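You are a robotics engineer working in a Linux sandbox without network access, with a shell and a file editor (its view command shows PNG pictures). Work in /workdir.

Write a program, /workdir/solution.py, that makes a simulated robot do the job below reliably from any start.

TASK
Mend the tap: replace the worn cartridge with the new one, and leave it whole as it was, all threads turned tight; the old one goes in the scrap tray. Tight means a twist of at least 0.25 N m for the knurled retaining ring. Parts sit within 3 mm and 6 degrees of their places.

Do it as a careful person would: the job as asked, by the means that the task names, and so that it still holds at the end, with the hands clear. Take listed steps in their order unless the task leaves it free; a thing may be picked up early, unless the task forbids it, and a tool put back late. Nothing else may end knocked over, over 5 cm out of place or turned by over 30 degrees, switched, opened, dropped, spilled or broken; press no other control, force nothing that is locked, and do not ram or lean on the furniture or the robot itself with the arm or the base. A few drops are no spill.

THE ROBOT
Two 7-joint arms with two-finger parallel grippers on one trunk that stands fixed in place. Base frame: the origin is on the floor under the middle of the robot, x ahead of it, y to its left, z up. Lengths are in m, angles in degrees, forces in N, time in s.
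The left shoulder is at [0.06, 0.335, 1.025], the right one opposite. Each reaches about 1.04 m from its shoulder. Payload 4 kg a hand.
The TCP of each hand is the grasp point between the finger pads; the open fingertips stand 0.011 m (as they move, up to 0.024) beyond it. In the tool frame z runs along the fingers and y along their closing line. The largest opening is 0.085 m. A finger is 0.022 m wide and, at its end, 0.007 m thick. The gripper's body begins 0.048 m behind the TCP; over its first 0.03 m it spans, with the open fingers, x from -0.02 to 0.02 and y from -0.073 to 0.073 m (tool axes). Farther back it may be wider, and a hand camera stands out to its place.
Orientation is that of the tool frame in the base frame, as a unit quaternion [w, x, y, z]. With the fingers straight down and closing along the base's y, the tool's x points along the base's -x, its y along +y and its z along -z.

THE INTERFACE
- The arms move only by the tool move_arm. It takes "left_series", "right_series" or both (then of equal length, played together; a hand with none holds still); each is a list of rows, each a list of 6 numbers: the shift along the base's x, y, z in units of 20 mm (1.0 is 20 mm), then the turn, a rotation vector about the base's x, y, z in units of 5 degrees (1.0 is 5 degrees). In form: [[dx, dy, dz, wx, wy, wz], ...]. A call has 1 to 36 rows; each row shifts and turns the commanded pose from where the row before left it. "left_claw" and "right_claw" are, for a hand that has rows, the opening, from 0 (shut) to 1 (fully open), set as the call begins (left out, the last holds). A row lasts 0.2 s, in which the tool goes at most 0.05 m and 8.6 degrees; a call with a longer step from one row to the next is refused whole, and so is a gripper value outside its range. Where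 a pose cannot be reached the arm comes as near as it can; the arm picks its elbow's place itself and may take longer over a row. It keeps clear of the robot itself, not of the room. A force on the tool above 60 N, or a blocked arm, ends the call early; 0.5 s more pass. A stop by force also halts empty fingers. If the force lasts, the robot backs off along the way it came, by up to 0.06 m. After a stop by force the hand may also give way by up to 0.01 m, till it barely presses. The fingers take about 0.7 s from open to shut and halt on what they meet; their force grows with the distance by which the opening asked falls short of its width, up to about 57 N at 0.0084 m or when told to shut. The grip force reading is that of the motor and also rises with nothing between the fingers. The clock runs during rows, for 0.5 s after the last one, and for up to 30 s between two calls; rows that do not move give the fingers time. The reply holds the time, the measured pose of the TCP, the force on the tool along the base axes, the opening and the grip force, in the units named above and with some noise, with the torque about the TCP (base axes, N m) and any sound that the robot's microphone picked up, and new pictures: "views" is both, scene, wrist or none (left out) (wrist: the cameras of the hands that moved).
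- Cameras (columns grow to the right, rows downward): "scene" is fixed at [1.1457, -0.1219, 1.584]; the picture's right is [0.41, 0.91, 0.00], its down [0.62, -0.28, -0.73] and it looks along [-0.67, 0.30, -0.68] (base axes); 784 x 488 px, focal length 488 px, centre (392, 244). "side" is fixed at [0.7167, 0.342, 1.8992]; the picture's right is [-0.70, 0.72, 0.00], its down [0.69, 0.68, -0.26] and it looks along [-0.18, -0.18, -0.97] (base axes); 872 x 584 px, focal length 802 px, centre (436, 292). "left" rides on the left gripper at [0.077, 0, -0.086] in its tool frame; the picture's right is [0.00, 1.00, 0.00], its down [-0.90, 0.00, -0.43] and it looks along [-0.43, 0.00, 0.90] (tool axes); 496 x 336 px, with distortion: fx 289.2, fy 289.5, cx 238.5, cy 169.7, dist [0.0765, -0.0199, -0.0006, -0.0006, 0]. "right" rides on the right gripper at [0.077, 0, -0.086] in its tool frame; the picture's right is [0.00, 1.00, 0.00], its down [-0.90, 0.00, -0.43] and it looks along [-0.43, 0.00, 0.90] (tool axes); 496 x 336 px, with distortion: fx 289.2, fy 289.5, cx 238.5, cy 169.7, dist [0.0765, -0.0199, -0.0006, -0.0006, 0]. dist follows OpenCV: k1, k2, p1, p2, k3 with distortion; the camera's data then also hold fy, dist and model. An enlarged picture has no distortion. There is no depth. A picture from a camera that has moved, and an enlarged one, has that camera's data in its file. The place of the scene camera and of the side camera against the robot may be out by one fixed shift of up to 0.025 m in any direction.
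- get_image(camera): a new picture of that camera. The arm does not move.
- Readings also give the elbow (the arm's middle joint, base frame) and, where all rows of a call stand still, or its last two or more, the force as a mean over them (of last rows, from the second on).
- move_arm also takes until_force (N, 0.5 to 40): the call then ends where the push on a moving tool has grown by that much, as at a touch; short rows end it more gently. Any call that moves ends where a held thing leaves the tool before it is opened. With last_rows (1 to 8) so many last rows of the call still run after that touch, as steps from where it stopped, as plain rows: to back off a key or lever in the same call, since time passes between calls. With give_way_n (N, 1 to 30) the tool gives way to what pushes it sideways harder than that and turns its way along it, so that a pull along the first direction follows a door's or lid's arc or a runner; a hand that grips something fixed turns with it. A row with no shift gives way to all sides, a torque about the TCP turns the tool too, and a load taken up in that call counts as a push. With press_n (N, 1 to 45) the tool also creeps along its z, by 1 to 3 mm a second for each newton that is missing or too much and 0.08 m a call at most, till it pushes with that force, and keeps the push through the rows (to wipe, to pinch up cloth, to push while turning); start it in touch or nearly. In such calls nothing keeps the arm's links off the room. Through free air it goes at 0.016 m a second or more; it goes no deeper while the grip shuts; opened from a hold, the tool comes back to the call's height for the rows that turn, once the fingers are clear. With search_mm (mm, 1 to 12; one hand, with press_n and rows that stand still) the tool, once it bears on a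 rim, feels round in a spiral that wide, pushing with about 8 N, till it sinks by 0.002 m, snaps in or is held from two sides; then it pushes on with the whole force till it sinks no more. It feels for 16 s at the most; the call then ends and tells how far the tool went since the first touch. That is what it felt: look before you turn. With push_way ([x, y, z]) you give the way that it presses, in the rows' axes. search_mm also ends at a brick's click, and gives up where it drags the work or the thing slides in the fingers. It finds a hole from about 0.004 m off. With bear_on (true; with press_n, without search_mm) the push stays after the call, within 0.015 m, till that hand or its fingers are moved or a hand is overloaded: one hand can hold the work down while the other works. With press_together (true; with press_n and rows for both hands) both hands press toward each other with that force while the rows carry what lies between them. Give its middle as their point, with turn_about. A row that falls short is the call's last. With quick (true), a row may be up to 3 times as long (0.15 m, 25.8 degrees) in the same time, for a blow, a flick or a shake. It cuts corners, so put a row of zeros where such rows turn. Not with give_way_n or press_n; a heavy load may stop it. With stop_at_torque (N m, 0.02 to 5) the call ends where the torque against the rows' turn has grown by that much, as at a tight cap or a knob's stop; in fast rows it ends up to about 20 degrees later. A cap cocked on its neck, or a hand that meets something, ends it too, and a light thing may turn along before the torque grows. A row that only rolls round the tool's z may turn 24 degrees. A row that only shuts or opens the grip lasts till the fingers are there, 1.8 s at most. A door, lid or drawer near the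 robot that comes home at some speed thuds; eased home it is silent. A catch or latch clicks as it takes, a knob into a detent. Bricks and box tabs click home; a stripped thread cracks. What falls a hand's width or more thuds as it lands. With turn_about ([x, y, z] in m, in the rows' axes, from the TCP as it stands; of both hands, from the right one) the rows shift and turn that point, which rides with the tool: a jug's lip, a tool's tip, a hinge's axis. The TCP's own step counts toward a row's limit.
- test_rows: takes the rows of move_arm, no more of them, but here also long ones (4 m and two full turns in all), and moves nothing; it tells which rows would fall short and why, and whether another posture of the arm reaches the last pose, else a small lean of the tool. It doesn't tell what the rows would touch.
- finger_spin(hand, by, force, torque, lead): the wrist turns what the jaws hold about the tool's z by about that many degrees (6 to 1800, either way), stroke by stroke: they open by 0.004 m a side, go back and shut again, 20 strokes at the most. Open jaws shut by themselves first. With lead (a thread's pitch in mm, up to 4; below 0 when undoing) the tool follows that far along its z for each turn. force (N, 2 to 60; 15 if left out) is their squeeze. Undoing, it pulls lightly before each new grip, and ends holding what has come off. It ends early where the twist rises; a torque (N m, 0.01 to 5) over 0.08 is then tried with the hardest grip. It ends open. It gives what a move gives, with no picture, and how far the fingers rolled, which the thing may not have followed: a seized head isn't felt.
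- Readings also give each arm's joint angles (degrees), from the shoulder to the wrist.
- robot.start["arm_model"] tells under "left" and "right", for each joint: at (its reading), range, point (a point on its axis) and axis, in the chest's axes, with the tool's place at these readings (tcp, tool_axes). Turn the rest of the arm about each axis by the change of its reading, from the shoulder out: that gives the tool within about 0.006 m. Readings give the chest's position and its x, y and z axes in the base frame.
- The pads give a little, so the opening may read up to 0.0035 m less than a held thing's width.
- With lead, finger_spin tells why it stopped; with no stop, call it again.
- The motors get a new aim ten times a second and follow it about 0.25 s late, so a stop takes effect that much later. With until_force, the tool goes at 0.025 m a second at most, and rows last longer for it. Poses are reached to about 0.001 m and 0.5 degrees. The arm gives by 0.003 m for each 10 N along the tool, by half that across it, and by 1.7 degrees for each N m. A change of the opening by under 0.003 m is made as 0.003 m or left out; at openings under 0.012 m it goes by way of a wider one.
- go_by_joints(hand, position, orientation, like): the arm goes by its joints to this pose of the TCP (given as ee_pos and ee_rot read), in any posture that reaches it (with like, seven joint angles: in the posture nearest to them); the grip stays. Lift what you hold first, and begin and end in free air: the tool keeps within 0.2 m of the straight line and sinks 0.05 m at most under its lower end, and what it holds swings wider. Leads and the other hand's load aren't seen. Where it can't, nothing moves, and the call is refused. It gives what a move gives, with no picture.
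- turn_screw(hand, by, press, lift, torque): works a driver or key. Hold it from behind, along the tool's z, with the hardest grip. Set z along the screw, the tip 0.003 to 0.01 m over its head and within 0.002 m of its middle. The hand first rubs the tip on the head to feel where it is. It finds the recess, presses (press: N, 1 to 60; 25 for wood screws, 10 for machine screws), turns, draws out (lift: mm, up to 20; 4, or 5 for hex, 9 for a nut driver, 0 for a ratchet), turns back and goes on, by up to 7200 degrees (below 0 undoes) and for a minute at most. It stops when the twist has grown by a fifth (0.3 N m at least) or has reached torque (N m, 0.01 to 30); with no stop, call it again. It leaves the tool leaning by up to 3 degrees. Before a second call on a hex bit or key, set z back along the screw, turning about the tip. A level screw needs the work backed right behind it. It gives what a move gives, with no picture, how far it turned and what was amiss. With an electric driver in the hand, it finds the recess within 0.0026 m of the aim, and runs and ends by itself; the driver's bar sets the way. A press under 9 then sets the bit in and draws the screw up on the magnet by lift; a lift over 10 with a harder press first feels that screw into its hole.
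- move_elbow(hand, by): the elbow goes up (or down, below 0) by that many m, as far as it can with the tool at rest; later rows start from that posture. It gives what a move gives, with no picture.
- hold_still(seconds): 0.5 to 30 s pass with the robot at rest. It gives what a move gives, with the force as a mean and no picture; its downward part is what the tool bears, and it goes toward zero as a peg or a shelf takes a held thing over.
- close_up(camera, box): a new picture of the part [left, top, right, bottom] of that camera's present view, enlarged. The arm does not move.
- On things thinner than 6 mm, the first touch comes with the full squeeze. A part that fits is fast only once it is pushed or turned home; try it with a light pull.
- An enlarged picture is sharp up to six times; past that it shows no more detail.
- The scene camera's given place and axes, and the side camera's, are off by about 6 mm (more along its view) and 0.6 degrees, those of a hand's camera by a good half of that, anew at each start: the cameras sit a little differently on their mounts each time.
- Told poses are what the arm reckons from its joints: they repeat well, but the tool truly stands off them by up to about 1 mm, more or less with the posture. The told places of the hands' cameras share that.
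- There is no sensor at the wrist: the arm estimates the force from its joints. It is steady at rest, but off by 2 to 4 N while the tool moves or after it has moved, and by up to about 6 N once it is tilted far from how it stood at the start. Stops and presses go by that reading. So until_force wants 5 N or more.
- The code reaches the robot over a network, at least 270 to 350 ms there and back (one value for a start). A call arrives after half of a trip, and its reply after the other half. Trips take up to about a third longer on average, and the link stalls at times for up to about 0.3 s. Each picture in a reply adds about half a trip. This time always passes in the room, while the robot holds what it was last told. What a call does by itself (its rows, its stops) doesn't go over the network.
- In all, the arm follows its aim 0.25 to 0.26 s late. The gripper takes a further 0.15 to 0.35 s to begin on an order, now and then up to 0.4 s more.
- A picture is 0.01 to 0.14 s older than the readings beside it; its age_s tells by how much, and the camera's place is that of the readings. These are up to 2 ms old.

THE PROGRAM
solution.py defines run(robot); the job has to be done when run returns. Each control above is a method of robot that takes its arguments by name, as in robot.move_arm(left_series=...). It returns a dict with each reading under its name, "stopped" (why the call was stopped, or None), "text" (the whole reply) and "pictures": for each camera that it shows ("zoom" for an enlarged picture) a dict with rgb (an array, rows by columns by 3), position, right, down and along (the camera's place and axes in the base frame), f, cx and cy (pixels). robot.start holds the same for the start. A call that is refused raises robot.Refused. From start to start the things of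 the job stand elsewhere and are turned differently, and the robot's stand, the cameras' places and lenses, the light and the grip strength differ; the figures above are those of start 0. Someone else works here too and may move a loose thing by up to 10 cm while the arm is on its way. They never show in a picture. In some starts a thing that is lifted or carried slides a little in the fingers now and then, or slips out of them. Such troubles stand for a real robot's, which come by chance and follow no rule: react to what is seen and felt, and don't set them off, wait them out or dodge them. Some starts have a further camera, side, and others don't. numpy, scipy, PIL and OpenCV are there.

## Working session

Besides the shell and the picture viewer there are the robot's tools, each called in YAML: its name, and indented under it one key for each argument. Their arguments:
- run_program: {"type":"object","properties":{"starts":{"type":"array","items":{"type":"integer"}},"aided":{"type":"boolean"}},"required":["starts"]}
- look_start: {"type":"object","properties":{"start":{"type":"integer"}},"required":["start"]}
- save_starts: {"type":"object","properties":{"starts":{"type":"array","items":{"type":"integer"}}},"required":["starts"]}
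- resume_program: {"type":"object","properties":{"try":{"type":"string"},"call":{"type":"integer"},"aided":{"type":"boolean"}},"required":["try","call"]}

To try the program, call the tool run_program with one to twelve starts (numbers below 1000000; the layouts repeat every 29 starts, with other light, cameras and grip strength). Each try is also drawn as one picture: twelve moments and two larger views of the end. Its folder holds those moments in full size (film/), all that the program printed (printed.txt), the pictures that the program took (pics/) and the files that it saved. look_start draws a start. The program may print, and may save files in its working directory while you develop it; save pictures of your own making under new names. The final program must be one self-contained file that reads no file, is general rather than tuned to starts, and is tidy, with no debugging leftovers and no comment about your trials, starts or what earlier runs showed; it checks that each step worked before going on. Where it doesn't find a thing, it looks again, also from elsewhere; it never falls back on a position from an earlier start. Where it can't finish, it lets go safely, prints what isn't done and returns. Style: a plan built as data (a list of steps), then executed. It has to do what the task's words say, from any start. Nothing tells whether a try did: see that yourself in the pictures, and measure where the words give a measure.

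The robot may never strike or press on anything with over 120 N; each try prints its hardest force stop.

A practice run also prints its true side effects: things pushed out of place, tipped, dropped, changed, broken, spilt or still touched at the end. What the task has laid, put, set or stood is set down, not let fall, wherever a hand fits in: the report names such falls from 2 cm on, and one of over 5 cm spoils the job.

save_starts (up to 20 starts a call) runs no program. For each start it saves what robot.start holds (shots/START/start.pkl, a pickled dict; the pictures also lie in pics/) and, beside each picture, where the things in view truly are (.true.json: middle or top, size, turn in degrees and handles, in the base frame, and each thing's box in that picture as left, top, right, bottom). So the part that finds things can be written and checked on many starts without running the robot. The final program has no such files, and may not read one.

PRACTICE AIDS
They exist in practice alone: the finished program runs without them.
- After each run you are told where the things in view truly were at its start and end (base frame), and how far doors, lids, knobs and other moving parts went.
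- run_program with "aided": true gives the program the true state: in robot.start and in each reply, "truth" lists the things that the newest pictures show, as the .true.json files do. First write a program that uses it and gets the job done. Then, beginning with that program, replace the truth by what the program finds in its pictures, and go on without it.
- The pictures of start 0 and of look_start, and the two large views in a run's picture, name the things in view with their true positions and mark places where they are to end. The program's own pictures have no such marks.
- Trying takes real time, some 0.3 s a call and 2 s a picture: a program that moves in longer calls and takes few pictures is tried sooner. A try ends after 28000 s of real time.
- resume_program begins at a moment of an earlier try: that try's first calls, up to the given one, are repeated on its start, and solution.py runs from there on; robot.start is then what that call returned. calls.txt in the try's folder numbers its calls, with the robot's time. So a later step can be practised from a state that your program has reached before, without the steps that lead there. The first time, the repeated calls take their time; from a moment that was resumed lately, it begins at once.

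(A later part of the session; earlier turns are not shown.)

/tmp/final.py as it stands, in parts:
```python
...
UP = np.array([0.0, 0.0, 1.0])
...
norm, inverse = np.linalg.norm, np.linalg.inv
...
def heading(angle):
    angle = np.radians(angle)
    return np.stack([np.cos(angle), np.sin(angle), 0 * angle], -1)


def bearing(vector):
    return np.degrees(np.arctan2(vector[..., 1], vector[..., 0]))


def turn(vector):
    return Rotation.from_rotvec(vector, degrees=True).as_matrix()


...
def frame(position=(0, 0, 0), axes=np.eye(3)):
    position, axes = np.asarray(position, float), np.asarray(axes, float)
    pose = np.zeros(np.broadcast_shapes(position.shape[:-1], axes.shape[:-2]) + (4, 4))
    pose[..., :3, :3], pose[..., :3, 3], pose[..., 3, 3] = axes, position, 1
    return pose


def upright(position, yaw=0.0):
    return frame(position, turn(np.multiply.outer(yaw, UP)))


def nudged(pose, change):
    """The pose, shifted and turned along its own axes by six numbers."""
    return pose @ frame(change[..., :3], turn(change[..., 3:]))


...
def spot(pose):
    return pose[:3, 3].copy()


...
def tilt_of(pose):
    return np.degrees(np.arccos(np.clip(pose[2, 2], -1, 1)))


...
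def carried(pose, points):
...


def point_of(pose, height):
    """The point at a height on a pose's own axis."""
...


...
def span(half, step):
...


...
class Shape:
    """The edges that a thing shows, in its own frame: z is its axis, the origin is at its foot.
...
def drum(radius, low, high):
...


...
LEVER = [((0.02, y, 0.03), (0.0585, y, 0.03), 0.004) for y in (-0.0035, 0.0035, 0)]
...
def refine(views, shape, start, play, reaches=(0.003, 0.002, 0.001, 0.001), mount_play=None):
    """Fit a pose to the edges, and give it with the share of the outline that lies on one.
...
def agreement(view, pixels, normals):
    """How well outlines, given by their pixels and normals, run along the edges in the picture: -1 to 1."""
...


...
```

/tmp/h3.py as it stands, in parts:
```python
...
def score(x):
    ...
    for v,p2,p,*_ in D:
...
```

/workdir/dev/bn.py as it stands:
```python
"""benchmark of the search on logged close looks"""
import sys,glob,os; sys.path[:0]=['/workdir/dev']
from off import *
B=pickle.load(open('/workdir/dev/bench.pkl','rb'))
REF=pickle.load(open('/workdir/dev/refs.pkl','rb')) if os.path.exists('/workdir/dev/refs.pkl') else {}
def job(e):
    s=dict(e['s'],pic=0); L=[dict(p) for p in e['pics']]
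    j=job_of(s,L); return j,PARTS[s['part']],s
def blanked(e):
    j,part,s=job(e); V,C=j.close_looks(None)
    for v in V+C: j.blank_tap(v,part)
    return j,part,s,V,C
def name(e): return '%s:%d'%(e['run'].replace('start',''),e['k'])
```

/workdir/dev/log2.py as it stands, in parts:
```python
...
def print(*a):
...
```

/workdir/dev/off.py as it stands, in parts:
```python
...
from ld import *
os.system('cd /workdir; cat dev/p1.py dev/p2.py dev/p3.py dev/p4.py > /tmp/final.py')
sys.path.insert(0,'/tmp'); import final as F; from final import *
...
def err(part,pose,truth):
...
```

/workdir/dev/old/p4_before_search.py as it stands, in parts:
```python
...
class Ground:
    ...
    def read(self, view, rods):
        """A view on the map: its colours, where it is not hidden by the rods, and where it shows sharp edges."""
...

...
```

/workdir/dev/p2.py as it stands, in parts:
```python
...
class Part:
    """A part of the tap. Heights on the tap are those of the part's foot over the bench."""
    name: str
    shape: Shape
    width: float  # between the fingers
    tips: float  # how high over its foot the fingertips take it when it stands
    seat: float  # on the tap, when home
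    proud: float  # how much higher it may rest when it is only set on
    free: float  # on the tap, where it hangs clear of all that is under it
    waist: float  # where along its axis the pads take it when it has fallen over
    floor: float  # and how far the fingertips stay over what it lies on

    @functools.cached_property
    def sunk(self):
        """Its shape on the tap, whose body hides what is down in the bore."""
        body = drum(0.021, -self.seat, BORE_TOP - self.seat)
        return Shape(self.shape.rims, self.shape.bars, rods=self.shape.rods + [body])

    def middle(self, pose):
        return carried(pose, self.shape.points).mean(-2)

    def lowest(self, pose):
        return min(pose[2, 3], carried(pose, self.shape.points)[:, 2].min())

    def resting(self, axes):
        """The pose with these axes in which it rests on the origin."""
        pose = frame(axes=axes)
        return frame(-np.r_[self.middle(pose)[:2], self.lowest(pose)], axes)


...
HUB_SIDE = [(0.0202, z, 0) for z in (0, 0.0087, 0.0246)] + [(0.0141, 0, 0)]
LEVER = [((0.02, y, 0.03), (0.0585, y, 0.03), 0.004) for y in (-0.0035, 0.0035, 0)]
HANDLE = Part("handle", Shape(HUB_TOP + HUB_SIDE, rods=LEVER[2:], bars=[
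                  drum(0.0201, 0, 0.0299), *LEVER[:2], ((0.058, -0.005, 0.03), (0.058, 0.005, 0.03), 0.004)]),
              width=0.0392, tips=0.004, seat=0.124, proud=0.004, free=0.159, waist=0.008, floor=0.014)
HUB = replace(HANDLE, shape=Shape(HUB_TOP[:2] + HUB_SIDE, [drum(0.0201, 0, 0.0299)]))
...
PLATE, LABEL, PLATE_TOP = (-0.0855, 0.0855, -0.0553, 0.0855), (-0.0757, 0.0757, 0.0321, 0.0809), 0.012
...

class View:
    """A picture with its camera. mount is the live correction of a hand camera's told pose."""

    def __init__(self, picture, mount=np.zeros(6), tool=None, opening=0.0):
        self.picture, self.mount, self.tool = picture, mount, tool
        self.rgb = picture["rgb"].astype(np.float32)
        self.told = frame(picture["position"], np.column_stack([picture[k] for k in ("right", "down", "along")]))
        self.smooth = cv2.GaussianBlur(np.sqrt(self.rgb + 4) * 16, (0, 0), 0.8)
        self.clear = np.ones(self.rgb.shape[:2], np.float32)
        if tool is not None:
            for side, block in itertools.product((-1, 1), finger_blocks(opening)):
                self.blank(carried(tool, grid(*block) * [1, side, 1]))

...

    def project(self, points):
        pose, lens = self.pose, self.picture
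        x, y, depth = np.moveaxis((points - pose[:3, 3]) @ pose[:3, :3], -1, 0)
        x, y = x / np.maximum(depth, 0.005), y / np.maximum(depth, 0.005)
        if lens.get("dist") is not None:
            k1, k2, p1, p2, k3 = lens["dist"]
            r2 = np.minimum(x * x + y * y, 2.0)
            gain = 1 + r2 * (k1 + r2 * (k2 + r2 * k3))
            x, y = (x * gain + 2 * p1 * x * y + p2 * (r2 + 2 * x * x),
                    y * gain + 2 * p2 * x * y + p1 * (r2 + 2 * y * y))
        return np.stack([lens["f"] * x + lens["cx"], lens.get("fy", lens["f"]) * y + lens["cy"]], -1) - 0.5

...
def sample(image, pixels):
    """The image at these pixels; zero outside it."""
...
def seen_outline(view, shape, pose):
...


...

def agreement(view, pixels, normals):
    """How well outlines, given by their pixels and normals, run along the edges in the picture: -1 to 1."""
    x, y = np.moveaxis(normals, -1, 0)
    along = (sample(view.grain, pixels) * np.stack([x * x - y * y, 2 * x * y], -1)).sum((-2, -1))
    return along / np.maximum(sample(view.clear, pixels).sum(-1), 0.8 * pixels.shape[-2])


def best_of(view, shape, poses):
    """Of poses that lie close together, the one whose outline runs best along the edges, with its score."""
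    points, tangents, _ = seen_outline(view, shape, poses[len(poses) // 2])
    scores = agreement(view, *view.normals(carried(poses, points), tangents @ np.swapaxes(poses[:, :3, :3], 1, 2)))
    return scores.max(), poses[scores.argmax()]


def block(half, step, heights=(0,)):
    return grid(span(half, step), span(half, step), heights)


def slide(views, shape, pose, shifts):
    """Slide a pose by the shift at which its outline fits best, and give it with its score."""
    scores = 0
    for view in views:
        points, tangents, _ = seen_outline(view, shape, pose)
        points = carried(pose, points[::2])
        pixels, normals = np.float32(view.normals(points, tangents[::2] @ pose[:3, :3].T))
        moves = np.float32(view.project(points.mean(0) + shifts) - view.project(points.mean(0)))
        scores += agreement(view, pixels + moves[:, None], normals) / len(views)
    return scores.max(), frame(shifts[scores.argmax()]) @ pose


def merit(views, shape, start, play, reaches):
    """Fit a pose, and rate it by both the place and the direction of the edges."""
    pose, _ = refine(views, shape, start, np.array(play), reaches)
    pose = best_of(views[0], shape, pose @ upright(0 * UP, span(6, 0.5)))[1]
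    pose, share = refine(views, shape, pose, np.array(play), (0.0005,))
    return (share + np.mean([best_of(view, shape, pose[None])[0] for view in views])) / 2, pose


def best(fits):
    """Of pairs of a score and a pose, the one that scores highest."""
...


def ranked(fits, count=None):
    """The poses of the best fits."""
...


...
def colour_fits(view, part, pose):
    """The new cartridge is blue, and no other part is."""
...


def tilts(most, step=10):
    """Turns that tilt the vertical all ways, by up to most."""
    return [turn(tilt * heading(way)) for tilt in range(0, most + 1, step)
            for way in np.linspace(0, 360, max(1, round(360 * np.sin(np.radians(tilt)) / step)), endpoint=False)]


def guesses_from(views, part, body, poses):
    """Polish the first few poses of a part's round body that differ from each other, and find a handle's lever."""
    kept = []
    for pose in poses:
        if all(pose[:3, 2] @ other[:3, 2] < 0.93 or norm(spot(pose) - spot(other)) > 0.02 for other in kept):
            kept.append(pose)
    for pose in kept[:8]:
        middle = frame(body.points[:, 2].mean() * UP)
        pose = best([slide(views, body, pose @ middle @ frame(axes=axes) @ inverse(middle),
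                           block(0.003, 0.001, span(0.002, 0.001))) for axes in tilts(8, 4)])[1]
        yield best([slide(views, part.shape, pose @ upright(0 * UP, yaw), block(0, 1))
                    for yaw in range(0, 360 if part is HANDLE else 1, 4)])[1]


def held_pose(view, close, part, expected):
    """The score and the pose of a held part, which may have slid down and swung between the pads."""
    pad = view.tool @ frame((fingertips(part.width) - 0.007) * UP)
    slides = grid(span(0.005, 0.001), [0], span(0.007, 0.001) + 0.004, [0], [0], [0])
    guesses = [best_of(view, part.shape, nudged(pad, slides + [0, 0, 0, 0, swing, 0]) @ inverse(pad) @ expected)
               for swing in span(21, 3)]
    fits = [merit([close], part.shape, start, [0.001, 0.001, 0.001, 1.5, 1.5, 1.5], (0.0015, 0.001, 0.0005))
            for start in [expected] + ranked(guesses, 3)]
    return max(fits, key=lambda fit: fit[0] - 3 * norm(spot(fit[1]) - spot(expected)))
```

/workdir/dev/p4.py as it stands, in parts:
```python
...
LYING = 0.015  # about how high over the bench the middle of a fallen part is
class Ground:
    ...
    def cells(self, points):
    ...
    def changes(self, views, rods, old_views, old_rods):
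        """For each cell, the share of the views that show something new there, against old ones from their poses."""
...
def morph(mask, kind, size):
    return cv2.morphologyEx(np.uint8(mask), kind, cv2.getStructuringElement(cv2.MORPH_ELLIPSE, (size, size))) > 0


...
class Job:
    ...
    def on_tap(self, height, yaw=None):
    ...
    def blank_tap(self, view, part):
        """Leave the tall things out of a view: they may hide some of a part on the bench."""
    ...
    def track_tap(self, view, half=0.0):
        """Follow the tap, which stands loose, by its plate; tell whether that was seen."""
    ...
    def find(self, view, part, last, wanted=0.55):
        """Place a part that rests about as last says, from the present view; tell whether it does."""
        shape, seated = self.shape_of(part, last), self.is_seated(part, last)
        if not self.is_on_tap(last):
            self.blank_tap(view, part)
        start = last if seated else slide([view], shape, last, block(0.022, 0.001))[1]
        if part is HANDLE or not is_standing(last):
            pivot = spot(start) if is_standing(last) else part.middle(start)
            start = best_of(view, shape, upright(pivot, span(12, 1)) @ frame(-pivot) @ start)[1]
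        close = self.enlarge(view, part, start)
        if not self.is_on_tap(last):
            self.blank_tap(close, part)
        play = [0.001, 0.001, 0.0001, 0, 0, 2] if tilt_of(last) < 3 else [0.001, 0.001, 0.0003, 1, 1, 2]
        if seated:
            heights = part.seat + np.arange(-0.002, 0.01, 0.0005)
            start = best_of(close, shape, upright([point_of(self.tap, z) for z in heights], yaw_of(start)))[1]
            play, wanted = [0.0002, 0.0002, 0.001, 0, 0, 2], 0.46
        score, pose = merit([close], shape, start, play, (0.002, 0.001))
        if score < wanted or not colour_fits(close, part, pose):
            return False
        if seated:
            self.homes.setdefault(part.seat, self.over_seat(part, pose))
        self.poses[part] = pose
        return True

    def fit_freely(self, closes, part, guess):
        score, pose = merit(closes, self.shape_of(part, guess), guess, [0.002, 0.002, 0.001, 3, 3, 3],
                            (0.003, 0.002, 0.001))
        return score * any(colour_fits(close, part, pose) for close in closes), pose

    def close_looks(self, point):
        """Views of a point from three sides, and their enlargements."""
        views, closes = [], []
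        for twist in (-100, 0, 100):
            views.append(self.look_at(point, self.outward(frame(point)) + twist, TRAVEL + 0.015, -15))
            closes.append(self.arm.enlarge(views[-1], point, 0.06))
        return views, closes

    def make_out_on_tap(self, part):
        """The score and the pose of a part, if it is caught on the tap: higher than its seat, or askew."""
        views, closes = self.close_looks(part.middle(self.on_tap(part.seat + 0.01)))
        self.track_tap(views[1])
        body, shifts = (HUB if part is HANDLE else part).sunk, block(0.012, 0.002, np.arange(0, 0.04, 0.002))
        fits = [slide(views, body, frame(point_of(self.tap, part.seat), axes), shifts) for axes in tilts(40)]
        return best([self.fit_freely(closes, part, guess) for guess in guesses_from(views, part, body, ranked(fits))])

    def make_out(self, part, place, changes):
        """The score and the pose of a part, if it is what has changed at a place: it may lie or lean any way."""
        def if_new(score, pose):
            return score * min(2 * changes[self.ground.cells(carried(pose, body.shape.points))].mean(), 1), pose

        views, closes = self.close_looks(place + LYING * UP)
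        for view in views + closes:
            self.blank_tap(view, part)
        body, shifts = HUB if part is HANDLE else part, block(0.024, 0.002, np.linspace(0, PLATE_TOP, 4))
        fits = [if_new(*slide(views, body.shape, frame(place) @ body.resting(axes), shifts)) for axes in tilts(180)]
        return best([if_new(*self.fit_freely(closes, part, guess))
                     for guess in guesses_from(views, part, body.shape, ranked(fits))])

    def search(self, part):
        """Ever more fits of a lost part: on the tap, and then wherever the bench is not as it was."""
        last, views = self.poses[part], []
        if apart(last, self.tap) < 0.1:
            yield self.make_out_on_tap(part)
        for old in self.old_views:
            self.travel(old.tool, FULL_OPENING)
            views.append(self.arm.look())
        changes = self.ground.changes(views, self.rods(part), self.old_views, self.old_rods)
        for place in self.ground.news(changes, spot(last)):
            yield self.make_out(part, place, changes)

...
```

```bash
cd /workdir && python - <<'E'
s=open('dev/p2.py').read()
s=s.replace('''    def project(self, points):
''','''    @functools.cached_property
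    def streaks(self):
        """A layer for each direction: how clearly an edge runs that way within about a millimetre of each pixel."""
        reach, layers = max(1, round(self.picture["f"] / 300)), []
        for way in heading(np.arange(WAYS) * 360 / WAYS):
            layer = np.maximum(self.grain @ way[:2], 0) ** 2 / (norm(self.grain, axis=2) + 1e-6)
            layer = cv2.dilate(cv2.GaussianBlur(np.float32(layer), (0, 0), 0.8), disc(2 * reach + 1))
            layers.append(cv2.GaussianBlur(layer, (0, 0), reach / 2))
        return (layers - np.mean(layers, 0) / 2) * self.clear

    def project(self, points):
''',1)
s=s.replace('''class View:
''','''WAYS = 12  # the directions of edges that are told apart


def disc(size):
    return cv2.getStructuringElement(cv2.MORPH_ELLIPSE, (size, size))


class View:
''',1)
old=s[s.index('def slide('):s.index('def merit(')]
new='''def slide(views, shape, pose, shifts):
    """Slide a pose by the shift at which its outline fits best, and give it with its score."""
    found = shown = 0
    for view in views:
        points, tangents, _ = seen_outline(view, shape, pose)
        points = carried(pose, points[::2])
        pixels, normals = view.normals(points, tangents[::2] @ pose[:3, :3].T)
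        moves = view.project(points.mean(0) + shifts) - view.project(points.mean(0))
        columns, rows = (np.clip(np.int32(pixels[:, k] + 0.5) + np.int32(moves[:, None, k].round()), 0, size - 1)
                         for k, size in enumerate(view.clear.shape[::-1]))
        ways = np.int32(np.round(bearing(normals) * WAYS / 180)) % WAYS
        found += view.streaks[ways, rows, columns].sum(1)
        shown += (view.clear[rows, columns].sum(1) + len(points)) / 2
    scores = found / shown
    return scores.max(), frame(shifts[scores.argmax()]) @ pose


'''
s=s.replace(old,new)
s=s.replace('''        self.clear = np.ones(self.rgb.shape[:2], np.float32)
''','''        self.clear = np.pad(np.ones(np.subtract(self.rgb.shape[:2], 2), np.float32), 1)
''')
open('dev/p2.py','w').write(s)
s=open('dev/p4.py').read()
s=s.replace('kind, cv2.getStructuringElement(cv2.MORPH_ELLIPSE, (size, size)))','kind, disc(size))')
s=s.replace('''        fits = [slide(views, body, frame(point_of(self.tap, part.seat), axes), shifts) for axes in tilts(40)]
        return best([self.fit_freely(closes, part, guess) for guess in guesses_from(views, part, body, ranked(fits))])''','''        fits = [slide(closes, body, frame(point_of(self.tap, part.seat), axes), shifts) for axes in tilts(48, 12)]
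        return best([self.fit_freely(closes, part, guess) for guess in guesses_from(closes, part, body, ranked(fits))])''')
s=s.replace('''        for view in views + closes:
            self.blank_tap(view, part)
        body, shifts = HUB if part is HANDLE else part, block(0.024, 0.002, np.linspace(0, PLATE_TOP, 4))
        fits = [if_new(*slide(views, body.shape, frame(place) @ body.resting(axes), shifts)) for axes in tilts(180)]
        return best([if_new(*self.fit_freely(closes, part, guess))
                     for guess in guesses_from(views, part, body.shape, ranked(fits))])''','''        for view in closes:
            self.blank_tap(view, part)
        body, shifts = HUB if part is HANDLE else part, block(0.034, 0.002, np.linspace(0, PLATE_TOP, 4))
        fits = [if_new(*slide(closes, body.shape, frame(place) @ body.resting(axes), shifts))
                for axes in tilts(180, 15)]
        return best([if_new(*self.fit_freely(closes, part, guess))
                     for guess in guesses_from(closes, part, body.shape, ranked(fits))])''')
open('dev/p4.py','w').write(s)
E
cat > /tmp/e2.py <<'E'
import sys; sys.path[:0]=['/workdir/dev']
from bn import *
sel=[e for e in B if (e['d']<45 or e['d']>60)]
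if len(sys.argv)>2: sel=[e for e in sel if e['s']['part'].startswith(sys.argv[2])]
R=[]
for e in sel[int(sys.argv[1])::2]:
    j,part,s=job(e); C=[]; ff=j.fit_freely; ch=s['changes'].astype('f4')
    def f(closes,part,g):
        r=ff(closes,part,g); p=r[1]; er=err(part,p,s['truth'])
        C.append(dict(merit=r[0],st=slide(closes,part.shape,p,block(0,1))[0],low=part.lowest(p)-j.bench,new=ch[j.ground.cells(carried(p,(HUB if part is HANDLE else part).shape.points))].mean(),ok=norm(er[0])<5 and abs(er[1]-tilt_of(p))<8,pose=p)); return r
    j.fit_freely=f; t=time.time()
    sc,pose=j.make_out(part,s['place'],ch); er=err(part,pose,s['truth'])
    g=lambda ok:max([c for c in C if c['ok']==ok],key=lambda c:c['merit']*min(2*c['new'],1),default=None)
    sh=lambda c:'m %.2f st %.2f low %3.0f new %.2f'%(c['merit'],c['st'],c['low']*1000,c['new']) if c else '-'.ljust(31)
    print('%-4s %-10s d %3.0f | %.2f err %3.0f | T %s | F %s | first ok %s %.0fs'%(part.name[:4],name(e),e['d'],sc,norm(er[0]),sh(g(True)),sh(g(False)),next((i for i,c in enumerate(C) if c['ok']),'-'),time.time()-t),flush=True)
    R.append((name(e),part.name,e['d'],C))
pickle.dump(R,open('/tmp/e2_%s.pkl'%sys.argv[1],'wb'))
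E
(python /tmp/e2.py 0 > /tmp/o0 2>&1 &  sleep 2; python /tmp/e2.py 1 > /tmp/o1 2>&1; wait); sort /tmp/o0 /tmp/o1
```

```text
hand 031_44:0   d 612 | 0.03 err 1086 | T -                               | F m 0.14 st 0.15 low  15 new 0.11 | first ok - 12s
hand 032_35:0   d  12 | 0.39 err   1 | T m 0.39 st 0.39 low  -2 new 0.81 | F m 0.27 st 0.25 low  -1 new 0.81 | first ok 0 12s
hand 032_35:1   d  38 | 0.28 err  19 | T -                               | F m 0.31 st 0.36 low -32 new 0.46 | first ok - 12s
hand 032_35:5   d  44 | 0.30 err  20 | T -                               | F m 0.30 st 0.32 low -35 new 0.59 | first ok - 12s
hand 032_39:0   d  21 | 0.63 err   1 | T m 0.63 st 0.56 low  11 new 0.91 | F m 0.40 st 0.45 low  15 new 0.91 | first ok 0 12s
hand 032_39:1   d  19 | 0.51 err   2 | T m 0.51 st 0.47 low  -4 new 0.86 | F m 0.32 st 0.35 low  -4 new 0.87 | first ok 0 12s
hand 032_39:13  d  17 | 0.52 err   3 | T m 0.52 st 0.36 low  -1 new 0.80 | F m 0.33 st 0.33 low -32 new 0.51 | first ok 0 11s
hand 032_39:14  d 251 | 0.26 err 240 | T -                               | F m 0.26 st 0.30 low -45 new 0.60 | first ok - 11s
hand 032_39:15  d 227 | 0.29 err 235 | T -                               | F m 0.29 st 0.29 low -39 new 0.49 | first ok - 12s
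hand 032_39:16  d  37 | 0.31 err  17 | T -                               | F m 0.31 st 0.29 low -15 new 0.49 | first ok - 11s
hand 032_39:2   d  32 | 0.26 err   9 | T -                               | F m 0.26 st 0.28 low  -1 new 0.82 | first ok - 12s
hand 032_39:29  d  13 | 0.51 err   3 | T m 0.51 st 0.37 low  -1 new 0.80 | F m 0.34 st 0.34 low -32 new 0.52 | first ok 0 11s
hand 032_39:31  d 346 | 0.29 err 378 | T -                               | F m 0.29 st 0.29 low  -3 new 0.73 | first ok - 11s
hand 032_39:32  d 235 | 0.25 err 222 | T -                               | F m 0.25 st 0.22 low  12 new 0.67 | first ok - 11s
hand 032_40:0   d  17 | 0.61 err   1 | T m 0.61 st 0.44 low  -0 new 0.53 | F m 0.31 st 0.33 low  -4 new 0.58 | first ok 0 11s
hand 032_40:1   d  33 | 0.61 err   1 | T m 0.61 st 0.46 low   0 new 0.54 | F m 0.44 st 0.35 low  -4 new 0.56 | first ok 0 12s
hand 032_40:2   d 114 | 0.04 err 120 | T -                               | F m 0.24 st 0.26 low -39 new 0.08 | first ok - 11s
hand 032_42:0   d  19 | 0.59 err   1 | T m 0.59 st 0.53 low  -1 new 0.77 | F m 0.34 st 0.37 low  -3 new 0.79 | first ok 0 11s
hand 032_42:1   d   6 | 0.55 err   1 | T m 0.55 st 0.46 low  -2 new 0.79 | F m 0.33 st 0.29 low  -2 new 0.79 | first ok 0 12s
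hand 032_42:10  d 184 | 0.12 err 160 | T -                               | F m 0.25 st 0.25 low  -2 new 0.24 | first ok - 11s
hand 032_42:13  d 222 | 0.03 err 216 | T -                               | F m 0.14 st 0.16 low  -4 new 0.10 | first ok - 12s
hand 032_42:2   d  45 | 0.26 err  31 | T -                               | F m 0.26 st 0.25 low -10 new 0.82 | first ok - 11s
hand 032_42:3   d  93 | 0.11 err 105 | T -                               | F m 0.29 st 0.30 low  -6 new 0.20 | first ok - 11s
hand 032_42:4   d 570 | 0.12 err 565 | T -                               | F m 0.26 st 0.26 low  -2 new 0.23 | first ok - 11s
hand 032_42:9   d   2 | 0.45 err   1 | T m 0.45 st 0.42 low  -2 new 0.84 | F m 0.31 st 0.31 low -42 new 0.85 | first ok 0 12s
hand 032_45:0   d  20 | 0.68 err   1 | T m 0.68 st 0.57 low  -1 new 0.88 | F m 0.40 st 0.43 low   2 new 0.86 | first ok 0 12s
hand 032_45:1   d  20 | 0.57 err   5 | T -                               | F m 0.57 st 0.48 low  -7 new 0.92 | first ok - 15s
hand 032_45:10  d 131 | 0.23 err 146 | T -                               | F m 0.28 st 0.28 low -30 new 0.42 | first ok - 13s
hand 032_45:11  d 178 | 0.22 err 197 | T -                               | F m 0.22 st 0.24 low  -4 new 0.48 | first ok - 13s
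hand 032_45:12  d 226 | 0.20 err 199 | T -                               | F m 0.24 st 0.23 low -25 new 0.42 | first ok - 12s
hand 032_45:19  d  24 | 0.49 err   7 | T m 0.38 st 0.34 low  -2 new 0.83 | F m 0.49 st 0.46 low -11 new 0.84 | first ok 2 13s
hand 032_45:2   d  31 | 0.26 err  23 | T -                               | F m 0.26 st 0.26 low -35 new 0.54 | first ok - 14s
hand 032_45:20  d  29 | 0.37 err  12 | T -                               | F m 0.37 st 0.40 low  -7 new 0.86 | first ok - 14s
hand 032_45:22  d  74 | 0.18 err  52 | T -                               | F m 0.18 st 0.12 low  14 new 0.80 | first ok - 13s
hand 032_45:23  d  16 | 0.54 err   4 | T m 0.54 st 0.45 low  -4 new 0.85 | F m 0.36 st 0.41 low -41 new 0.83 | first ok 0 13s
hand 032_45:24  d  37 | 0.34 err   6 | T -                               | F m 0.34 st 0.34 low -10 new 0.91 | first ok - 13s
hand 032_45:26  d  66 | 0.24 err  30 | T -                               | F m 0.24 st 0.24 low -23 new 0.65 | first ok - 13s
hand 032_45:27  d   6 | 0.50 err   7 | T m 0.33 st 0.34 low  -2 new 0.86 | F m 0.50 st 0.46 low -10 new 0.88 | first ok 3 13s
hand 032_45:29  d  44 | 0.47 err   8 | T -                               | F m 0.47 st 0.47 low -15 new 0.88 | first ok - 13s
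hand 032_45:3   d 205 | 0.23 err 220 | T -                               | F m 0.25 st 0.26 low -40 new 0.45 | first ok - 16s
hand 032_45:35  d  16 | 0.36 err   1 | T m 0.36 st 0.36 low  -2 new 0.87 | F m 0.33 st 0.40 low -47 new 0.85 | first ok 1 13s
hand 032_45:38  d  66 | 0.23 err  29 | T -                               | F m 0.23 st 0.24 low -25 new 0.69 | first ok - 13s
hand 032_45:4   d 222 | 0.24 err 211 | T -                               | F m 0.26 st 0.25 low  -3 new 0.46 | first ok - 16s
hand 032_45:40  d  37 | 0.35 err  24 | T -                               | F m 0.35 st 0.38 low -41 new 0.86 | first ok - 13s
hand 032_45:5   d  22 | 0.56 err   3 | T m 0.56 st 0.48 low  -1 new 0.90 | F m 0.30 st 0.31 low -42 new 0.89 | first ok 0 14s
hand 032_45:6   d  29 | 0.34 err  13 | T -                               | F m 0.34 st 0.33 low -29 new 0.49 | first ok - 13s
hand 032_45:7   d 217 | 0.24 err 228 | T -                               | F m 0.26 st 0.29 low   9 new 0.46 | first ok - 12s
hand 032_45:8   d 234 | 0.21 err 222 | T -                               | F m 0.23 st 0.25 low   4 new 0.46 | first ok - 12s
hand 032_45:9   d  17 | 0.54 err   5 | T -                               | F m 0.54 st 0.49 low  -5 new 0.84 | first ok - 13s
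new  032_38:2   d  19 | 0.84 err   1 | T m 0.84 st 0.64 low   0 new 0.93 | F m 0.43 st 0.39 low   1 new 0.85 | first ok 0 10s
new  032_39:7   d  20 | 0.78 err   1 | T m 0.78 st 0.62 low  -0 new 0.91 | F m 0.40 st 0.36 low  -0 new 0.79 | first ok 0 9s
new  032_39:8   d  21 | 0.81 err   2 | T m 0.81 st 0.62 low  -1 new 0.88 | F m 0.42 st 0.36 low  -1 new 0.76 | first ok 0 8s
new  032_40:4   d 145 | 0.00 err 155 | T -                               | F m 0.00 st 0.27 low  15 new 0.95 | first ok - 9s
new  032_40:5   d  13 | 0.83 err   2 | T m 0.83 st 0.63 low  -0 new 0.93 | F m 0.42 st 0.33 low  -0 new 0.79 | first ok 0 9s
new  032_42:17  d   2 | 0.78 err   1 | T m 0.78 st 0.64 low  -0 new 0.73 | F m 0.38 st 0.41 low  -0 new 0.47 | first ok 0 9s
ring 032_39:10  d  17 | 0.78 err   1 | T m 0.78 st 0.67 low  -0 new 0.91 | F m 0.52 st 0.57 low  -7 new 0.91 | first ok 0 7s
ring 032_39:11  d   3 | 0.68 err   1 | T m 0.68 st 0.56 low  -0 new 0.89 | F m 0.32 st 0.31 low   6 new 0.75 | first ok 0 7s
ring 032_39:5   d   8 | 0.80 err   1 | T m 0.80 st 0.67 low  -0 new 0.87 | F m 0.45 st 0.51 low  -0 new 0.87 | first ok 0 8s
ring 032_40:6   d   3 | 0.82 err   1 | T m 0.82 st 0.66 low  -0 new 0.77 | F m 0.47 st 0.49 low  -2 new 0.77 | first ok 0 7s
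ring 032_42:15  d   6 | 0.66 err   1 | T m 0.66 st 0.66 low   1 new 0.81 | F m 0.45 st 0.49 low   1 new 0.81 | first ok 0 8s
ring 032_42:18  d   4 | 0.76 err   1 | T m 0.76 st 0.66 low  -0 new 0.72 | F m 0.44 st 0.47 low  -1 new 0.73 | first ok 0 7s
ring 032_45:14  d  16 | 0.74 err   2 | T m 0.74 st 0.68 low   0 new 0.94 | F m 0.50 st 0.60 low  -6 new 0.94 | first ok 0 8s
ring 032_45:15  d   5 | 0.71 err   2 | T m 0.71 st 0.60 low  -1 new 0.84 | F m 0.38 st 0.33 low   1 new 0.74 | first ok 0 8s
ring 032_45:16  d   3 | 0.65 err   2 | T m 0.65 st 0.58 low  -0 new 0.83 | F m 0.34 st 0.36 low  -4 new 0.81 | first ok 0 9s
ring 032_45:18  d   2 | 0.80 err   2 | T m 0.80 st 0.67 low  -0 new 0.83 | F m 0.46 st 0.50 low  -1 new 0.83 | first ok 0 9s
worn 031_38:1   d  15 | 0.81 err   1 | T m 0.81 st 0.60 low   5 new 0.76 | F m 0.50 st 0.40 low   4 new 0.75 | first ok 0 8s
worn 031_38:2   d  84 | 0.20 err  49 | T -                               | F m 0.20 st 0.19 low  -2 new 0.50 | first ok - 9s
worn 031_38:3   d 109 | 0.14 err  95 | T -                               | F m 0.14 st 0.16 low  11 new 0.52 | first ok - 9s
worn 031_38:4   d  64 | 0.24 err  23 | T -                               | F m 0.24 st 0.22 low  -3 new 0.83 | first ok - 9s
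worn 031_38:42  d  99 | 0.19 err 108 | T -                               | F m 0.27 st 0.22 low -10 new 0.35 | first ok - 9s
worn 031_38:43  d  81 | 0.21 err  77 | T -                               | F m 0.22 st 0.16 low  14 new 0.47 | first ok - 8s
worn 032_38:1   d  17 | 0.74 err   0 | T m 0.74 st 0.52 low  -0 new 0.90 | F m 0.31 st 0.29 low   7 new 0.47 | first ok 0 8s
worn 032_39:6   d  20 | 0.79 err   1 | T m 0.79 st 0.57 low   4 new 0.80 | F m 0.39 st 0.34 low   4 new 0.72 | first ok 0 8s
worn 032_40:3   d  20 | 0.79 err   2 | T m 0.79 st 0.56 low   0 new 0.83 | F m 0.34 st 0.37 low   5 new 0.81 | first ok 0 8s
worn 032_42:16  d   8 | 0.75 err   1 | T m 0.75 st 0.58 low   0 new 0.88 | F m 0.38 st 0.40 low  -3 new 0.86 | first ok 0 9s
```

```bash
cd /workdir && cat > /tmp/c2.py <<'E'
import sys; sys.path[:0]=['/workdir/dev']
from bn import *
D=[]
for e in B:
    if name(e) in ('032_39:0','032_39:1','032_39:13','032_40:0','032_42:0','032_42:1','032_42:9','032_45:0','032_45:1','032_45:19','032_45:27','032_45:35'):
        j,part,s,V,C=blanked(e); p,_=refine(C,HUB.shape,REF[name(e)],np.array([.001,.001,.001,2,2,2]),(0.001,0.0005))
        x=REF[name(e)][:3,0]; yaw=np.degrees(np.arctan2(x@p[:3,1],x@p[:3,0])); D.append((C,p@upright(0*UP,yaw)))
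def lever(w,lo,hi,r,tip):
    bars=[((0.02,y,z),(tip-r,y,z),r) for y in (r-w,w-r) for z in (lo+r,hi-r)]
    ends=[((tip-r,r-w,z),(tip-r,w-r,z),r) for z in (lo+r,hi-r)]
    t=(hi-lo)/2; m=(hi+lo)/2
    return Shape(bars=bars+ends,rods=[drum(0.0201,0,0.0299)]+[((0.02,y,m),(tip-r,y,m),t) for y in (t-w,0,w-t)])
def rate(sh,show=False):
    out=[];ys=[]
    for C,pose in D:
        Y=span(7,0.5); P=pose@upright(0*UP,Y); tot=0;n=0
        for v in C:
            p,t,_=seen_outline(v,sh,pose)
            if len(p)<5: continue
            tot=tot+agreement(v,*v.normals(carried(P,p),t@np.swapaxes(P[:,:3,:3],1,2)))*len(p); n+=len(p)
        out.append((tot/n).max()); ys.append(Y[tot.argmax()])
    if show: print(np.round(out,2),ys,n)
    return np.mean(out)
old=Shape(bars=[*F.LEVER[:2],((0.058,-0.005,0.03),(0.058,0.005,0.03),0.004)],rods=[drum(0.0201,0,0.0299)]+F.LEVER[2:]); print('old',rate(old,1))
x=[0.008,0.026,0.034,0.002,0.062]
for it in range(2):
    for i,st in ((0,.0003),(1,.0004),(2,.0004),(3,.0004),(4,.0005)):
        r=[(rate(lever(*[v+(k*st if a==i else 0) for a,v in enumerate(x)])),x[i]+k*st) for k in range(-3,4)]
        x[i]=max(r)[1]; print(i,[('%.2f'%a) for a,b in r],np.round(x,4),flush=True)
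rate(lever(*x),1)
E
python /tmp/c2.py
```

```text
[0.75 0.65 0.51 0.76 0.65 0.46 0.33 0.68 0.43 0.39 0.41 0.51] [np.float64(0.0), np.float64(4.5), np.float64(-2.5), np.float64(0.0), np.float64(0.5), np.float64(0.0), np.float64(-6.5), np.float64(0.0), np.float64(2.0), np.float64(-7.0), np.float64(7.0), np.float64(-1.5)] 210
old 0.5431145213559894
0 ['0.51', '0.51', '0.50', '0.48', '0.47', '0.45', '0.43'] [0.0071 0.026  0.034  0.002  0.062 ]
1 ['0.51', '0.50', '0.51', '0.51', '0.51', '0.52', '0.52'] [0.0071 0.0272 0.034  0.002  0.062 ]
2 ['0.58', '0.56', '0.53', '0.52', '0.51', '0.50', '0.49'] [0.0071 0.0272 0.0328 0.002  0.062 ]
3 ['0.54', '0.57', '0.58', '0.58', '0.58', '0.58', '0.55'] [0.0071 0.0272 0.0328 0.0024 0.062 ]
4 ['0.59', '0.59', '0.59', '0.58', '0.57', '0.56', '0.56'] [0.0071 0.0272 0.0328 0.0024 0.061 ]
0 ['0.57', '0.57', '0.58', '0.59', '0.60', '0.59', '0.58'] [0.0074 0.0272 0.0328 0.0024 0.061 ]
1 ['0.58', '0.59', '0.59', '0.60', '0.55', '0.46', '0.43'] [0.0074 0.0272 0.0328 0.0024 0.061 ]
2 ['0.48', '0.51', '0.58', '0.60', '0.58', '0.55', '0.54'] [0.0074 0.0272 0.0328 0.0024 0.061 ]
3 ['0.56', '0.58', '0.59', '0.60', '0.57', '0.54', '0.50'] [0.0074 0.0272 0.0328 0.0024 0.061 ]
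4 ['0.59', '0.60', '0.60', '0.60', '0.59', '0.58', '0.57'] [0.0074 0.0272 0.0328 0.0024 0.0605]
[0.72 0.61 0.53 0.78 0.63 0.56 0.3  0.69 0.62 0.6  0.61 0.51] [np.float64(0.0), np.float64(-0.5), np.float64(4.0), np.float64(0.0), np.float64(0.0), np.float64(0.0), np.float64(-6.5), np.float64(0.0), np.float64(-2.0), np.float64(-3.5), np.float64(-2.5), np.float64(2.0)] 214
```

```bash
cd /workdir && python - <<'E'
s=open('dev/p2.py').read()
s=s.replace('''LEVER = [((0.02, y, 0.03), (0.0585, y, 0.03), 0.004) for y in (-0.0035, 0.0035, 0)]''','''LEVER = [((0.02, y, 0.03), (0.058, y, 0.03), 0.0029) for y in (-0.0046, 0.0046, 0)]''')
s=s.replace('((0.058, -0.005, 0.03), (0.058, 0.005, 0.03), 0.004)]),','((0.058, -0.005, 0.03), (0.058, 0.005, 0.03), 0.003)]),')
old=s[s.index('def guesses_from('):s.index('def held_pose(')]
new='''def fit_freely(views, part, shape, body, starts, shifts, trust):
    """The score and the pose of a part whose round body lies at one of the starts, give or take the shifts.

    trust tells for a pose, from 0 to 1, whether the part can be there.
    """
    def rated(score, pose):
        return score * trust(pose), pose

    guesses, fits, middle = [], [], frame(body.points[:, 2].mean() * UP)
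    for score, pose in sorted([slide(views, body, start, shifts) for start in starts], key=lambda fit: -fit[0]):
        if all(pose[:3, 2] @ other[:3, 2] < 0.9 or norm(spot(pose) - spot(other)) > 0.02 for _, other in guesses):
            guesses.append(best([rated(score, pose @ upright(0 * UP, yaw)) for yaw in range(0, 360, 90)]))
    for pose in ranked(guesses, 5):
        for tilt, half in (10, 0.003), (3, 0.001):
            pose = best([slide(views, body, pose @ middle @ frame(axes=axes) @ inverse(middle),
                               block(half, half / 3, span(half, half / 3))) for axes in tilts(tilt, tilt / 2)])[1]
        pose = best([rated(*slide(views, shape, pose @ upright(0 * UP, yaw), block(0, 1)))
                     for yaw in range(0, 360 if part is HANDLE else 1, 3)])[1]
        score, pose = merit(views, shape, pose, [0.001, 0.001, 0.001, 2, 2, 2], (0.001, 0.001))
        fits.append(rated(score * any(colour_fits(view, part, pose) for view in views), pose))
    return best(fits)


'''
s=s.replace(old,new)
s=s.replace('''    return [turn(tilt * heading(way)) for tilt in range(0, most + 1, step)
''','''    return [turn(tilt * heading(way)) for tilt in np.arange(0, most + 1, step)
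''')
s=s.replace('''    pose = best_of(views[0], shape, pose @ upright(0 * UP, span(6, 0.5)))[1]
''','''    pose = best_of(views, shape, pose @ upright(0 * UP, span(6, 0.5)))[1]
''').replace('''    return (share + np.mean([best_of(view, shape, pose[None])[0] for view in views])) / 2, pose
''','''    return (share + best_of(views, shape, pose[None])[0]) / 2, pose
''')
old=s[s.index('def agreement('):s.index('def block(')]
new='''def best_of(views, shape, poses):
    """Of poses that lie close together, the one whose outline runs best along the edges, with its score."""
    along = shown = 0
    for view in views:
        points, tangents, _ = seen_outline(view, shape, poses[len(poses) // 2])
        pixels, normals = view.normals(carried(poses, points), tangents @ np.swapaxes(poses[:, :3, :3], 1, 2))
        along += (sample(view.grain, pixels) * heading(2 * bearing(normals))[..., :2]).sum((1, 2))
        shown += np.maximum(sample(view.clear, pixels).sum(1), 0.8 * len(points))
    scores = along / shown
    return scores.max(), poses[scores.argmax()]


'''
s=s.replace(old,new)
s=s.replace('best_of(view, part.shape, nudged(','best_of([view], part.shape, nudged(')
open('dev/p2.py','w').write(s)
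s=open('dev/p4.py').read()
s=s.replace('best_of(view, shape,','best_of([view], shape,').replace('best_of(close, shape,','best_of([close], shape,')
old=s[s.index('    def fit_freely('):s.index('    def close_looks(')]
s=s.replace(old,'')
old=s[s.index('    def make_out_on_tap('):s.index('    def search(')]
new='''    def make_out_on_tap(self, part):
        """The score and the pose of a part, if it is caught on the tap: higher than its seat, or askew."""
        views, closes = self.close_looks(part.middle(self.on_tap(part.seat + 0.01)))
        self.track_tap(views[1])
        starts = [frame(point_of(self.tap, part.seat), axes) for axes in tilts(48, 12)]
        return fit_freely(closes, part, part.sunk, (HUB if part is HANDLE else part).sunk, starts,
                          block(0.012, 0.002, np.arange(0, 0.04, 0.002)), lambda pose: 1)

    def make_out(self, part, place, changes):
        """The score and the pose of a part, if it is what has changed at a place: it may lie or lean any way."""
        def trust(pose):
            new = changes[self.ground.cells(carried(pose, body.shape.points))].mean()
            return min(2 * new, 1) * np.clip(1.3 + (part.lowest(pose) - self.bench) / 0.01, 0, 1)

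        body, closes = HUB if part is HANDLE else part, self.close_looks(place + LYING * UP)[1]
        for view in closes:
            self.blank_tap(view, part)
        starts = [frame(place) @ body.resting(axes) for axes in tilts(180, 15)]
        return fit_freely(closes, part, part.shape, body.shape, starts,
                          block(0.034, 0.002, np.linspace(0, PLATE_TOP, 4)), trust)

'''
s=s.replace(old,new)
s=s.replace('''        play = [0.001, 0.001, 0.0001, 0, 0, 2] if tilt_of(last) < 3 else [0.001, 0.001, 0.0003, 1, 1, 2]
''','''        play = [0.001, 0.001, 0.0001, 0, 0, 2]
''')
open('dev/p4.py','w').write(s)
s=open('dev/off.py').read()
s=s.replace('''    C=[]; ff=j.fit_freely
    def f(*a):
        r=ff(*a); C.append((round(float(r[0]),2),int(tilt_of(r[1])))); return r
    j.fit_freely=f; t=time.time()
''','''    C=[]; t=time.time()
''')
open('dev/off.py','w').write(s)
E
cat > /tmp/e2.py <<'E'
import sys; sys.path[:0]=['/workdir/dev']
from bn import *
sel=[e for e in B if (e['d']<45 or e['d']>60)]
if len(sys.argv)>2: sel=[e for e in sel if e['s']['part'].startswith(sys.argv[2])]
R=[]; mm=F.merit
for e in sel[int(sys.argv[1])::2]:
    j,part,s=job(e); C=[]; ch=s['changes'].astype('f4')
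    def f(closes,shape,*a):
        r=mm(closes,shape,*a); p=r[1]; er=err(part,p,s['truth'])
        C.append(dict(merit=r[0],st=slide(closes,part.shape,p,block(0,1))[0],low=part.lowest(p)-j.bench,new=ch[j.ground.cells(carried(p,(HUB if part is HANDLE else part).shape.points))].mean(),ok=norm(er[0])<5 and abs(er[1]-tilt_of(p))<8,pose=p)); return r
    F.merit=f; t=time.time()
    sc,pose=j.make_out(part,s['place'],ch); er=err(part,pose,s['truth'])
    g=lambda ok:max([c for c in C if c['ok']==ok],key=lambda c:c['merit']*min(2*c['new'],1),default=None)
    sh=lambda c:'m %.2f st %.2f low %3.0f'%(c['merit'],c['st'],c['low']*1000) if c else '-'.ljust(22)
    print('%-4s %-10s d %3.0f | %.2f err %3.0f | T %s | F %s | %s %.0fs'%(part.name[:4],name(e),e['d'],sc,norm(er[0]),sh(g(True)),sh(g(False)),next((i for i,c in enumerate(C) if c['ok']),'-'),time.time()-t),flush=True)
    R.append((name(e),part.name,e['d'],C))
pickle.dump(R,open('/tmp/e2_%s.pkl'%sys.argv[1],'wb'))
E
(python /tmp/e2.py 0 > /tmp/o0 2>&1 &  sleep 2; python /tmp/e2.py 1 > /tmp/o1 2>&1; wait); sort /tmp/o0 /tmp/o1 | awk '$4<60 || $6>0.27'
```

```text
hand 032_35:0   d  12 | 0.53 err   1 | T m 0.53 st 0.39 low  -1 | F m 0.28 st 0.32 low  -3 | 0 10s
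hand 032_35:1   d  38 | 0.29 err  32 | T -                      | F m 0.29 st 0.33 low  -0 | - 9s
hand 032_35:5   d  44 | 0.30 err  39 | T -                      | F m 0.30 st 0.32 low   5 | - 9s
hand 032_39:0   d  21 | 0.61 err   0 | T m 0.61 st 0.56 low  11 | F m 0.40 st 0.44 low  15 | 0 9s
hand 032_39:1   d  19 | 0.33 err   3 | T m 0.54 st 0.48 low  -7 | F m 0.27 st 0.29 low  -4 | 0 9s
hand 032_39:13  d  17 | 0.45 err   4 | T m 0.45 st 0.36 low  -2 | F m 0.30 st 0.29 low   8 | 0 10s
hand 032_39:16  d  37 | 0.32 err  34 | T -                      | F m 0.33 st 0.28 low  10 | - 10s
hand 032_39:2   d  32 | 0.25 err  10 | T -                      | F m 0.25 st 0.28 low   0 | - 10s
hand 032_39:29  d  13 | 0.46 err   3 | T m 0.46 st 0.36 low  -2 | F m 0.34 st 0.27 low  -0 | 0 11s
hand 032_40:0   d  17 | 0.60 err   1 | T m 0.60 st 0.44 low   0 | F m 0.34 st 0.34 low  -4 | 0 10s
hand 032_40:1   d  33 | 0.64 err   1 | T m 0.64 st 0.46 low   0 | F m 0.43 st 0.35 low  -4 | 0 10s
hand 032_42:0   d  19 | 0.58 err   1 | T m 0.58 st 0.53 low  -1 | F m 0.34 st 0.36 low  -3 | 0 10s
hand 032_42:1   d   6 | 0.57 err   1 | T m 0.57 st 0.44 low  -2 | F m 0.32 st 0.30 low  -2 | 0 10s
hand 032_42:2   d  45 | 0.26 err  15 | T -                      | F m 0.26 st 0.24 low  -1 | - 10s
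hand 032_42:9   d   2 | 0.46 err   1 | T m 0.46 st 0.42 low  -2 | F m 0.32 st 0.30 low  -1 | 0 10s
hand 032_45:0   d  20 | 0.67 err   1 | T m 0.67 st 0.57 low  -1 | F m 0.42 st 0.49 low   1 | 0 10s
hand 032_45:1   d  20 | 0.59 err   3 | T m 0.59 st 0.50 low  -1 | F m 0.31 st 0.32 low  -3 | 0 11s
hand 032_45:19  d  24 | 0.47 err   2 | T m 0.47 st 0.47 low  -2 | F m 0.29 st 0.31 low   5 | 0 11s
hand 032_45:2   d  31 | 0.27 err  34 | T -                      | F m 0.27 st 0.28 low   5 | - 10s
hand 032_45:20  d  29 | 0.31 err  21 | T -                      | F m 0.31 st 0.38 low  -5 | - 12s
hand 032_45:23  d  16 | 0.60 err   2 | T m 0.60 st 0.47 low  -1 | F m 0.35 st 0.40 low  -4 | 0 11s
hand 032_45:24  d  37 | 0.32 err  33 | T -                      | F m 0.32 st 0.35 low  -2 | - 11s
hand 032_45:27  d   6 | 0.47 err   2 | T m 0.47 st 0.48 low  -2 | F m 0.28 st 0.37 low  -3 | 0 12s
hand 032_45:29  d  44 | 0.38 err   3 | T m 0.38 st 0.35 low  -1 | F m 0.56 st 0.47 low  -8 | 1 11s
hand 032_45:35  d  16 | 0.28 err  34 | T -                      | F m 0.35 st 0.35 low  -5 | - 11s
hand 032_45:40  d  37 | 0.30 err  23 | T -                      | F m 0.30 st 0.35 low  -1 | - 11s
hand 032_45:5   d  22 | 0.55 err   1 | T m 0.55 st 0.48 low  -1 | F m 0.28 st 0.30 low  -3 | 0 10s
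hand 032_45:6   d  29 | 0.25 err  41 | T -                      | F m 0.25 st 0.24 low  11 | - 11s
hand 032_45:9   d  17 | 0.40 err   5 | T -                      | F m 0.53 st 0.51 low  -5 | - 11s
new  032_38:2   d  19 | 0.84 err   1 | T m 0.84 st 0.64 low   0 | F m 0.43 st 0.39 low   1 | 0 8s
new  032_39:7   d  20 | 0.78 err   1 | T m 0.78 st 0.62 low  -0 | F m 0.40 st 0.36 low  -0 | 0 7s
new  032_39:8   d  21 | 0.81 err   2 | T m 0.81 st 0.62 low  -1 | F m 0.41 st 0.35 low  -1 | 0 8s
new  032_40:5   d  13 | 0.82 err   2 | T m 0.82 st 0.62 low  -0 | F m 0.43 st 0.34 low  -0 | 0 8s
new  032_42:17  d   2 | 0.78 err   1 | T m 0.78 st 0.64 low  -0 | F m 0.42 st 0.39 low  -0 | 0 8s
ring 032_39:10  d  17 | 0.78 err   1 | T m 0.78 st 0.67 low  -0 | F m 0.49 st 0.57 low  -8 | 0 7s
ring 032_39:11  d   3 | 0.68 err   1 | T m 0.68 st 0.57 low  -0 | F m 0.30 st 0.30 low   7 | 0 7s
ring 032_39:5   d   8 | 0.80 err   1 | T m 0.80 st 0.67 low  -0 | F m 0.44 st 0.51 low  -1 | 0 6s
ring 032_40:6   d   3 | 0.82 err   1 | T m 0.82 st 0.66 low  -0 | F m 0.45 st 0.49 low  -1 | 0 7s
ring 032_42:15  d   6 | 0.67 err   1 | T m 0.67 st 0.66 low   1 | F m 0.45 st 0.49 low   1 | 0 6s
ring 032_42:18  d   4 | 0.77 err   1 | T m 0.77 st 0.66 low   0 | F m 0.44 st 0.48 low  -1 | 0 7s
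ring 032_45:14  d  16 | 0.74 err   2 | T m 0.74 st 0.68 low  -0 | F m 0.49 st 0.60 low  -5 | 0 7s
ring 032_45:15  d   5 | 0.72 err   2 | T m 0.72 st 0.60 low  -1 | F m 0.33 st 0.33 low   1 | 0 7s
ring 032_45:16  d   3 | 0.64 err   2 | T m 0.64 st 0.58 low  -0 | F m 0.36 st 0.37 low  -4 | 0 7s
ring 032_45:18  d   2 | 0.80 err   2 | T m 0.80 st 0.67 low  -0 | F m 0.45 st 0.50 low  -1 | 0 7s
worn 031_38:1   d  15 | 0.82 err   1 | T m 0.82 st 0.59 low   5 | F m 0.49 st 0.40 low   4 | 0 10s
worn 032_38:1   d  17 | 0.74 err   0 | T m 0.74 st 0.51 low  -0 | F m 0.31 st 0.29 low   8 | 0 7s
worn 032_39:6   d  20 | 0.79 err   1 | T m 0.79 st 0.57 low   4 | F m 0.29 st 0.34 low   5 | 0 8s
worn 032_40:3   d  20 | 0.78 err   2 | T m 0.78 st 0.56 low   0 | F m 0.35 st 0.41 low   4 | 0 8s
worn 032_42:16  d   8 | 0.75 err   1 | T m 0.75 st 0.57 low  -0 | F m 0.42 st 0.40 low  -2 | 0 7s
```

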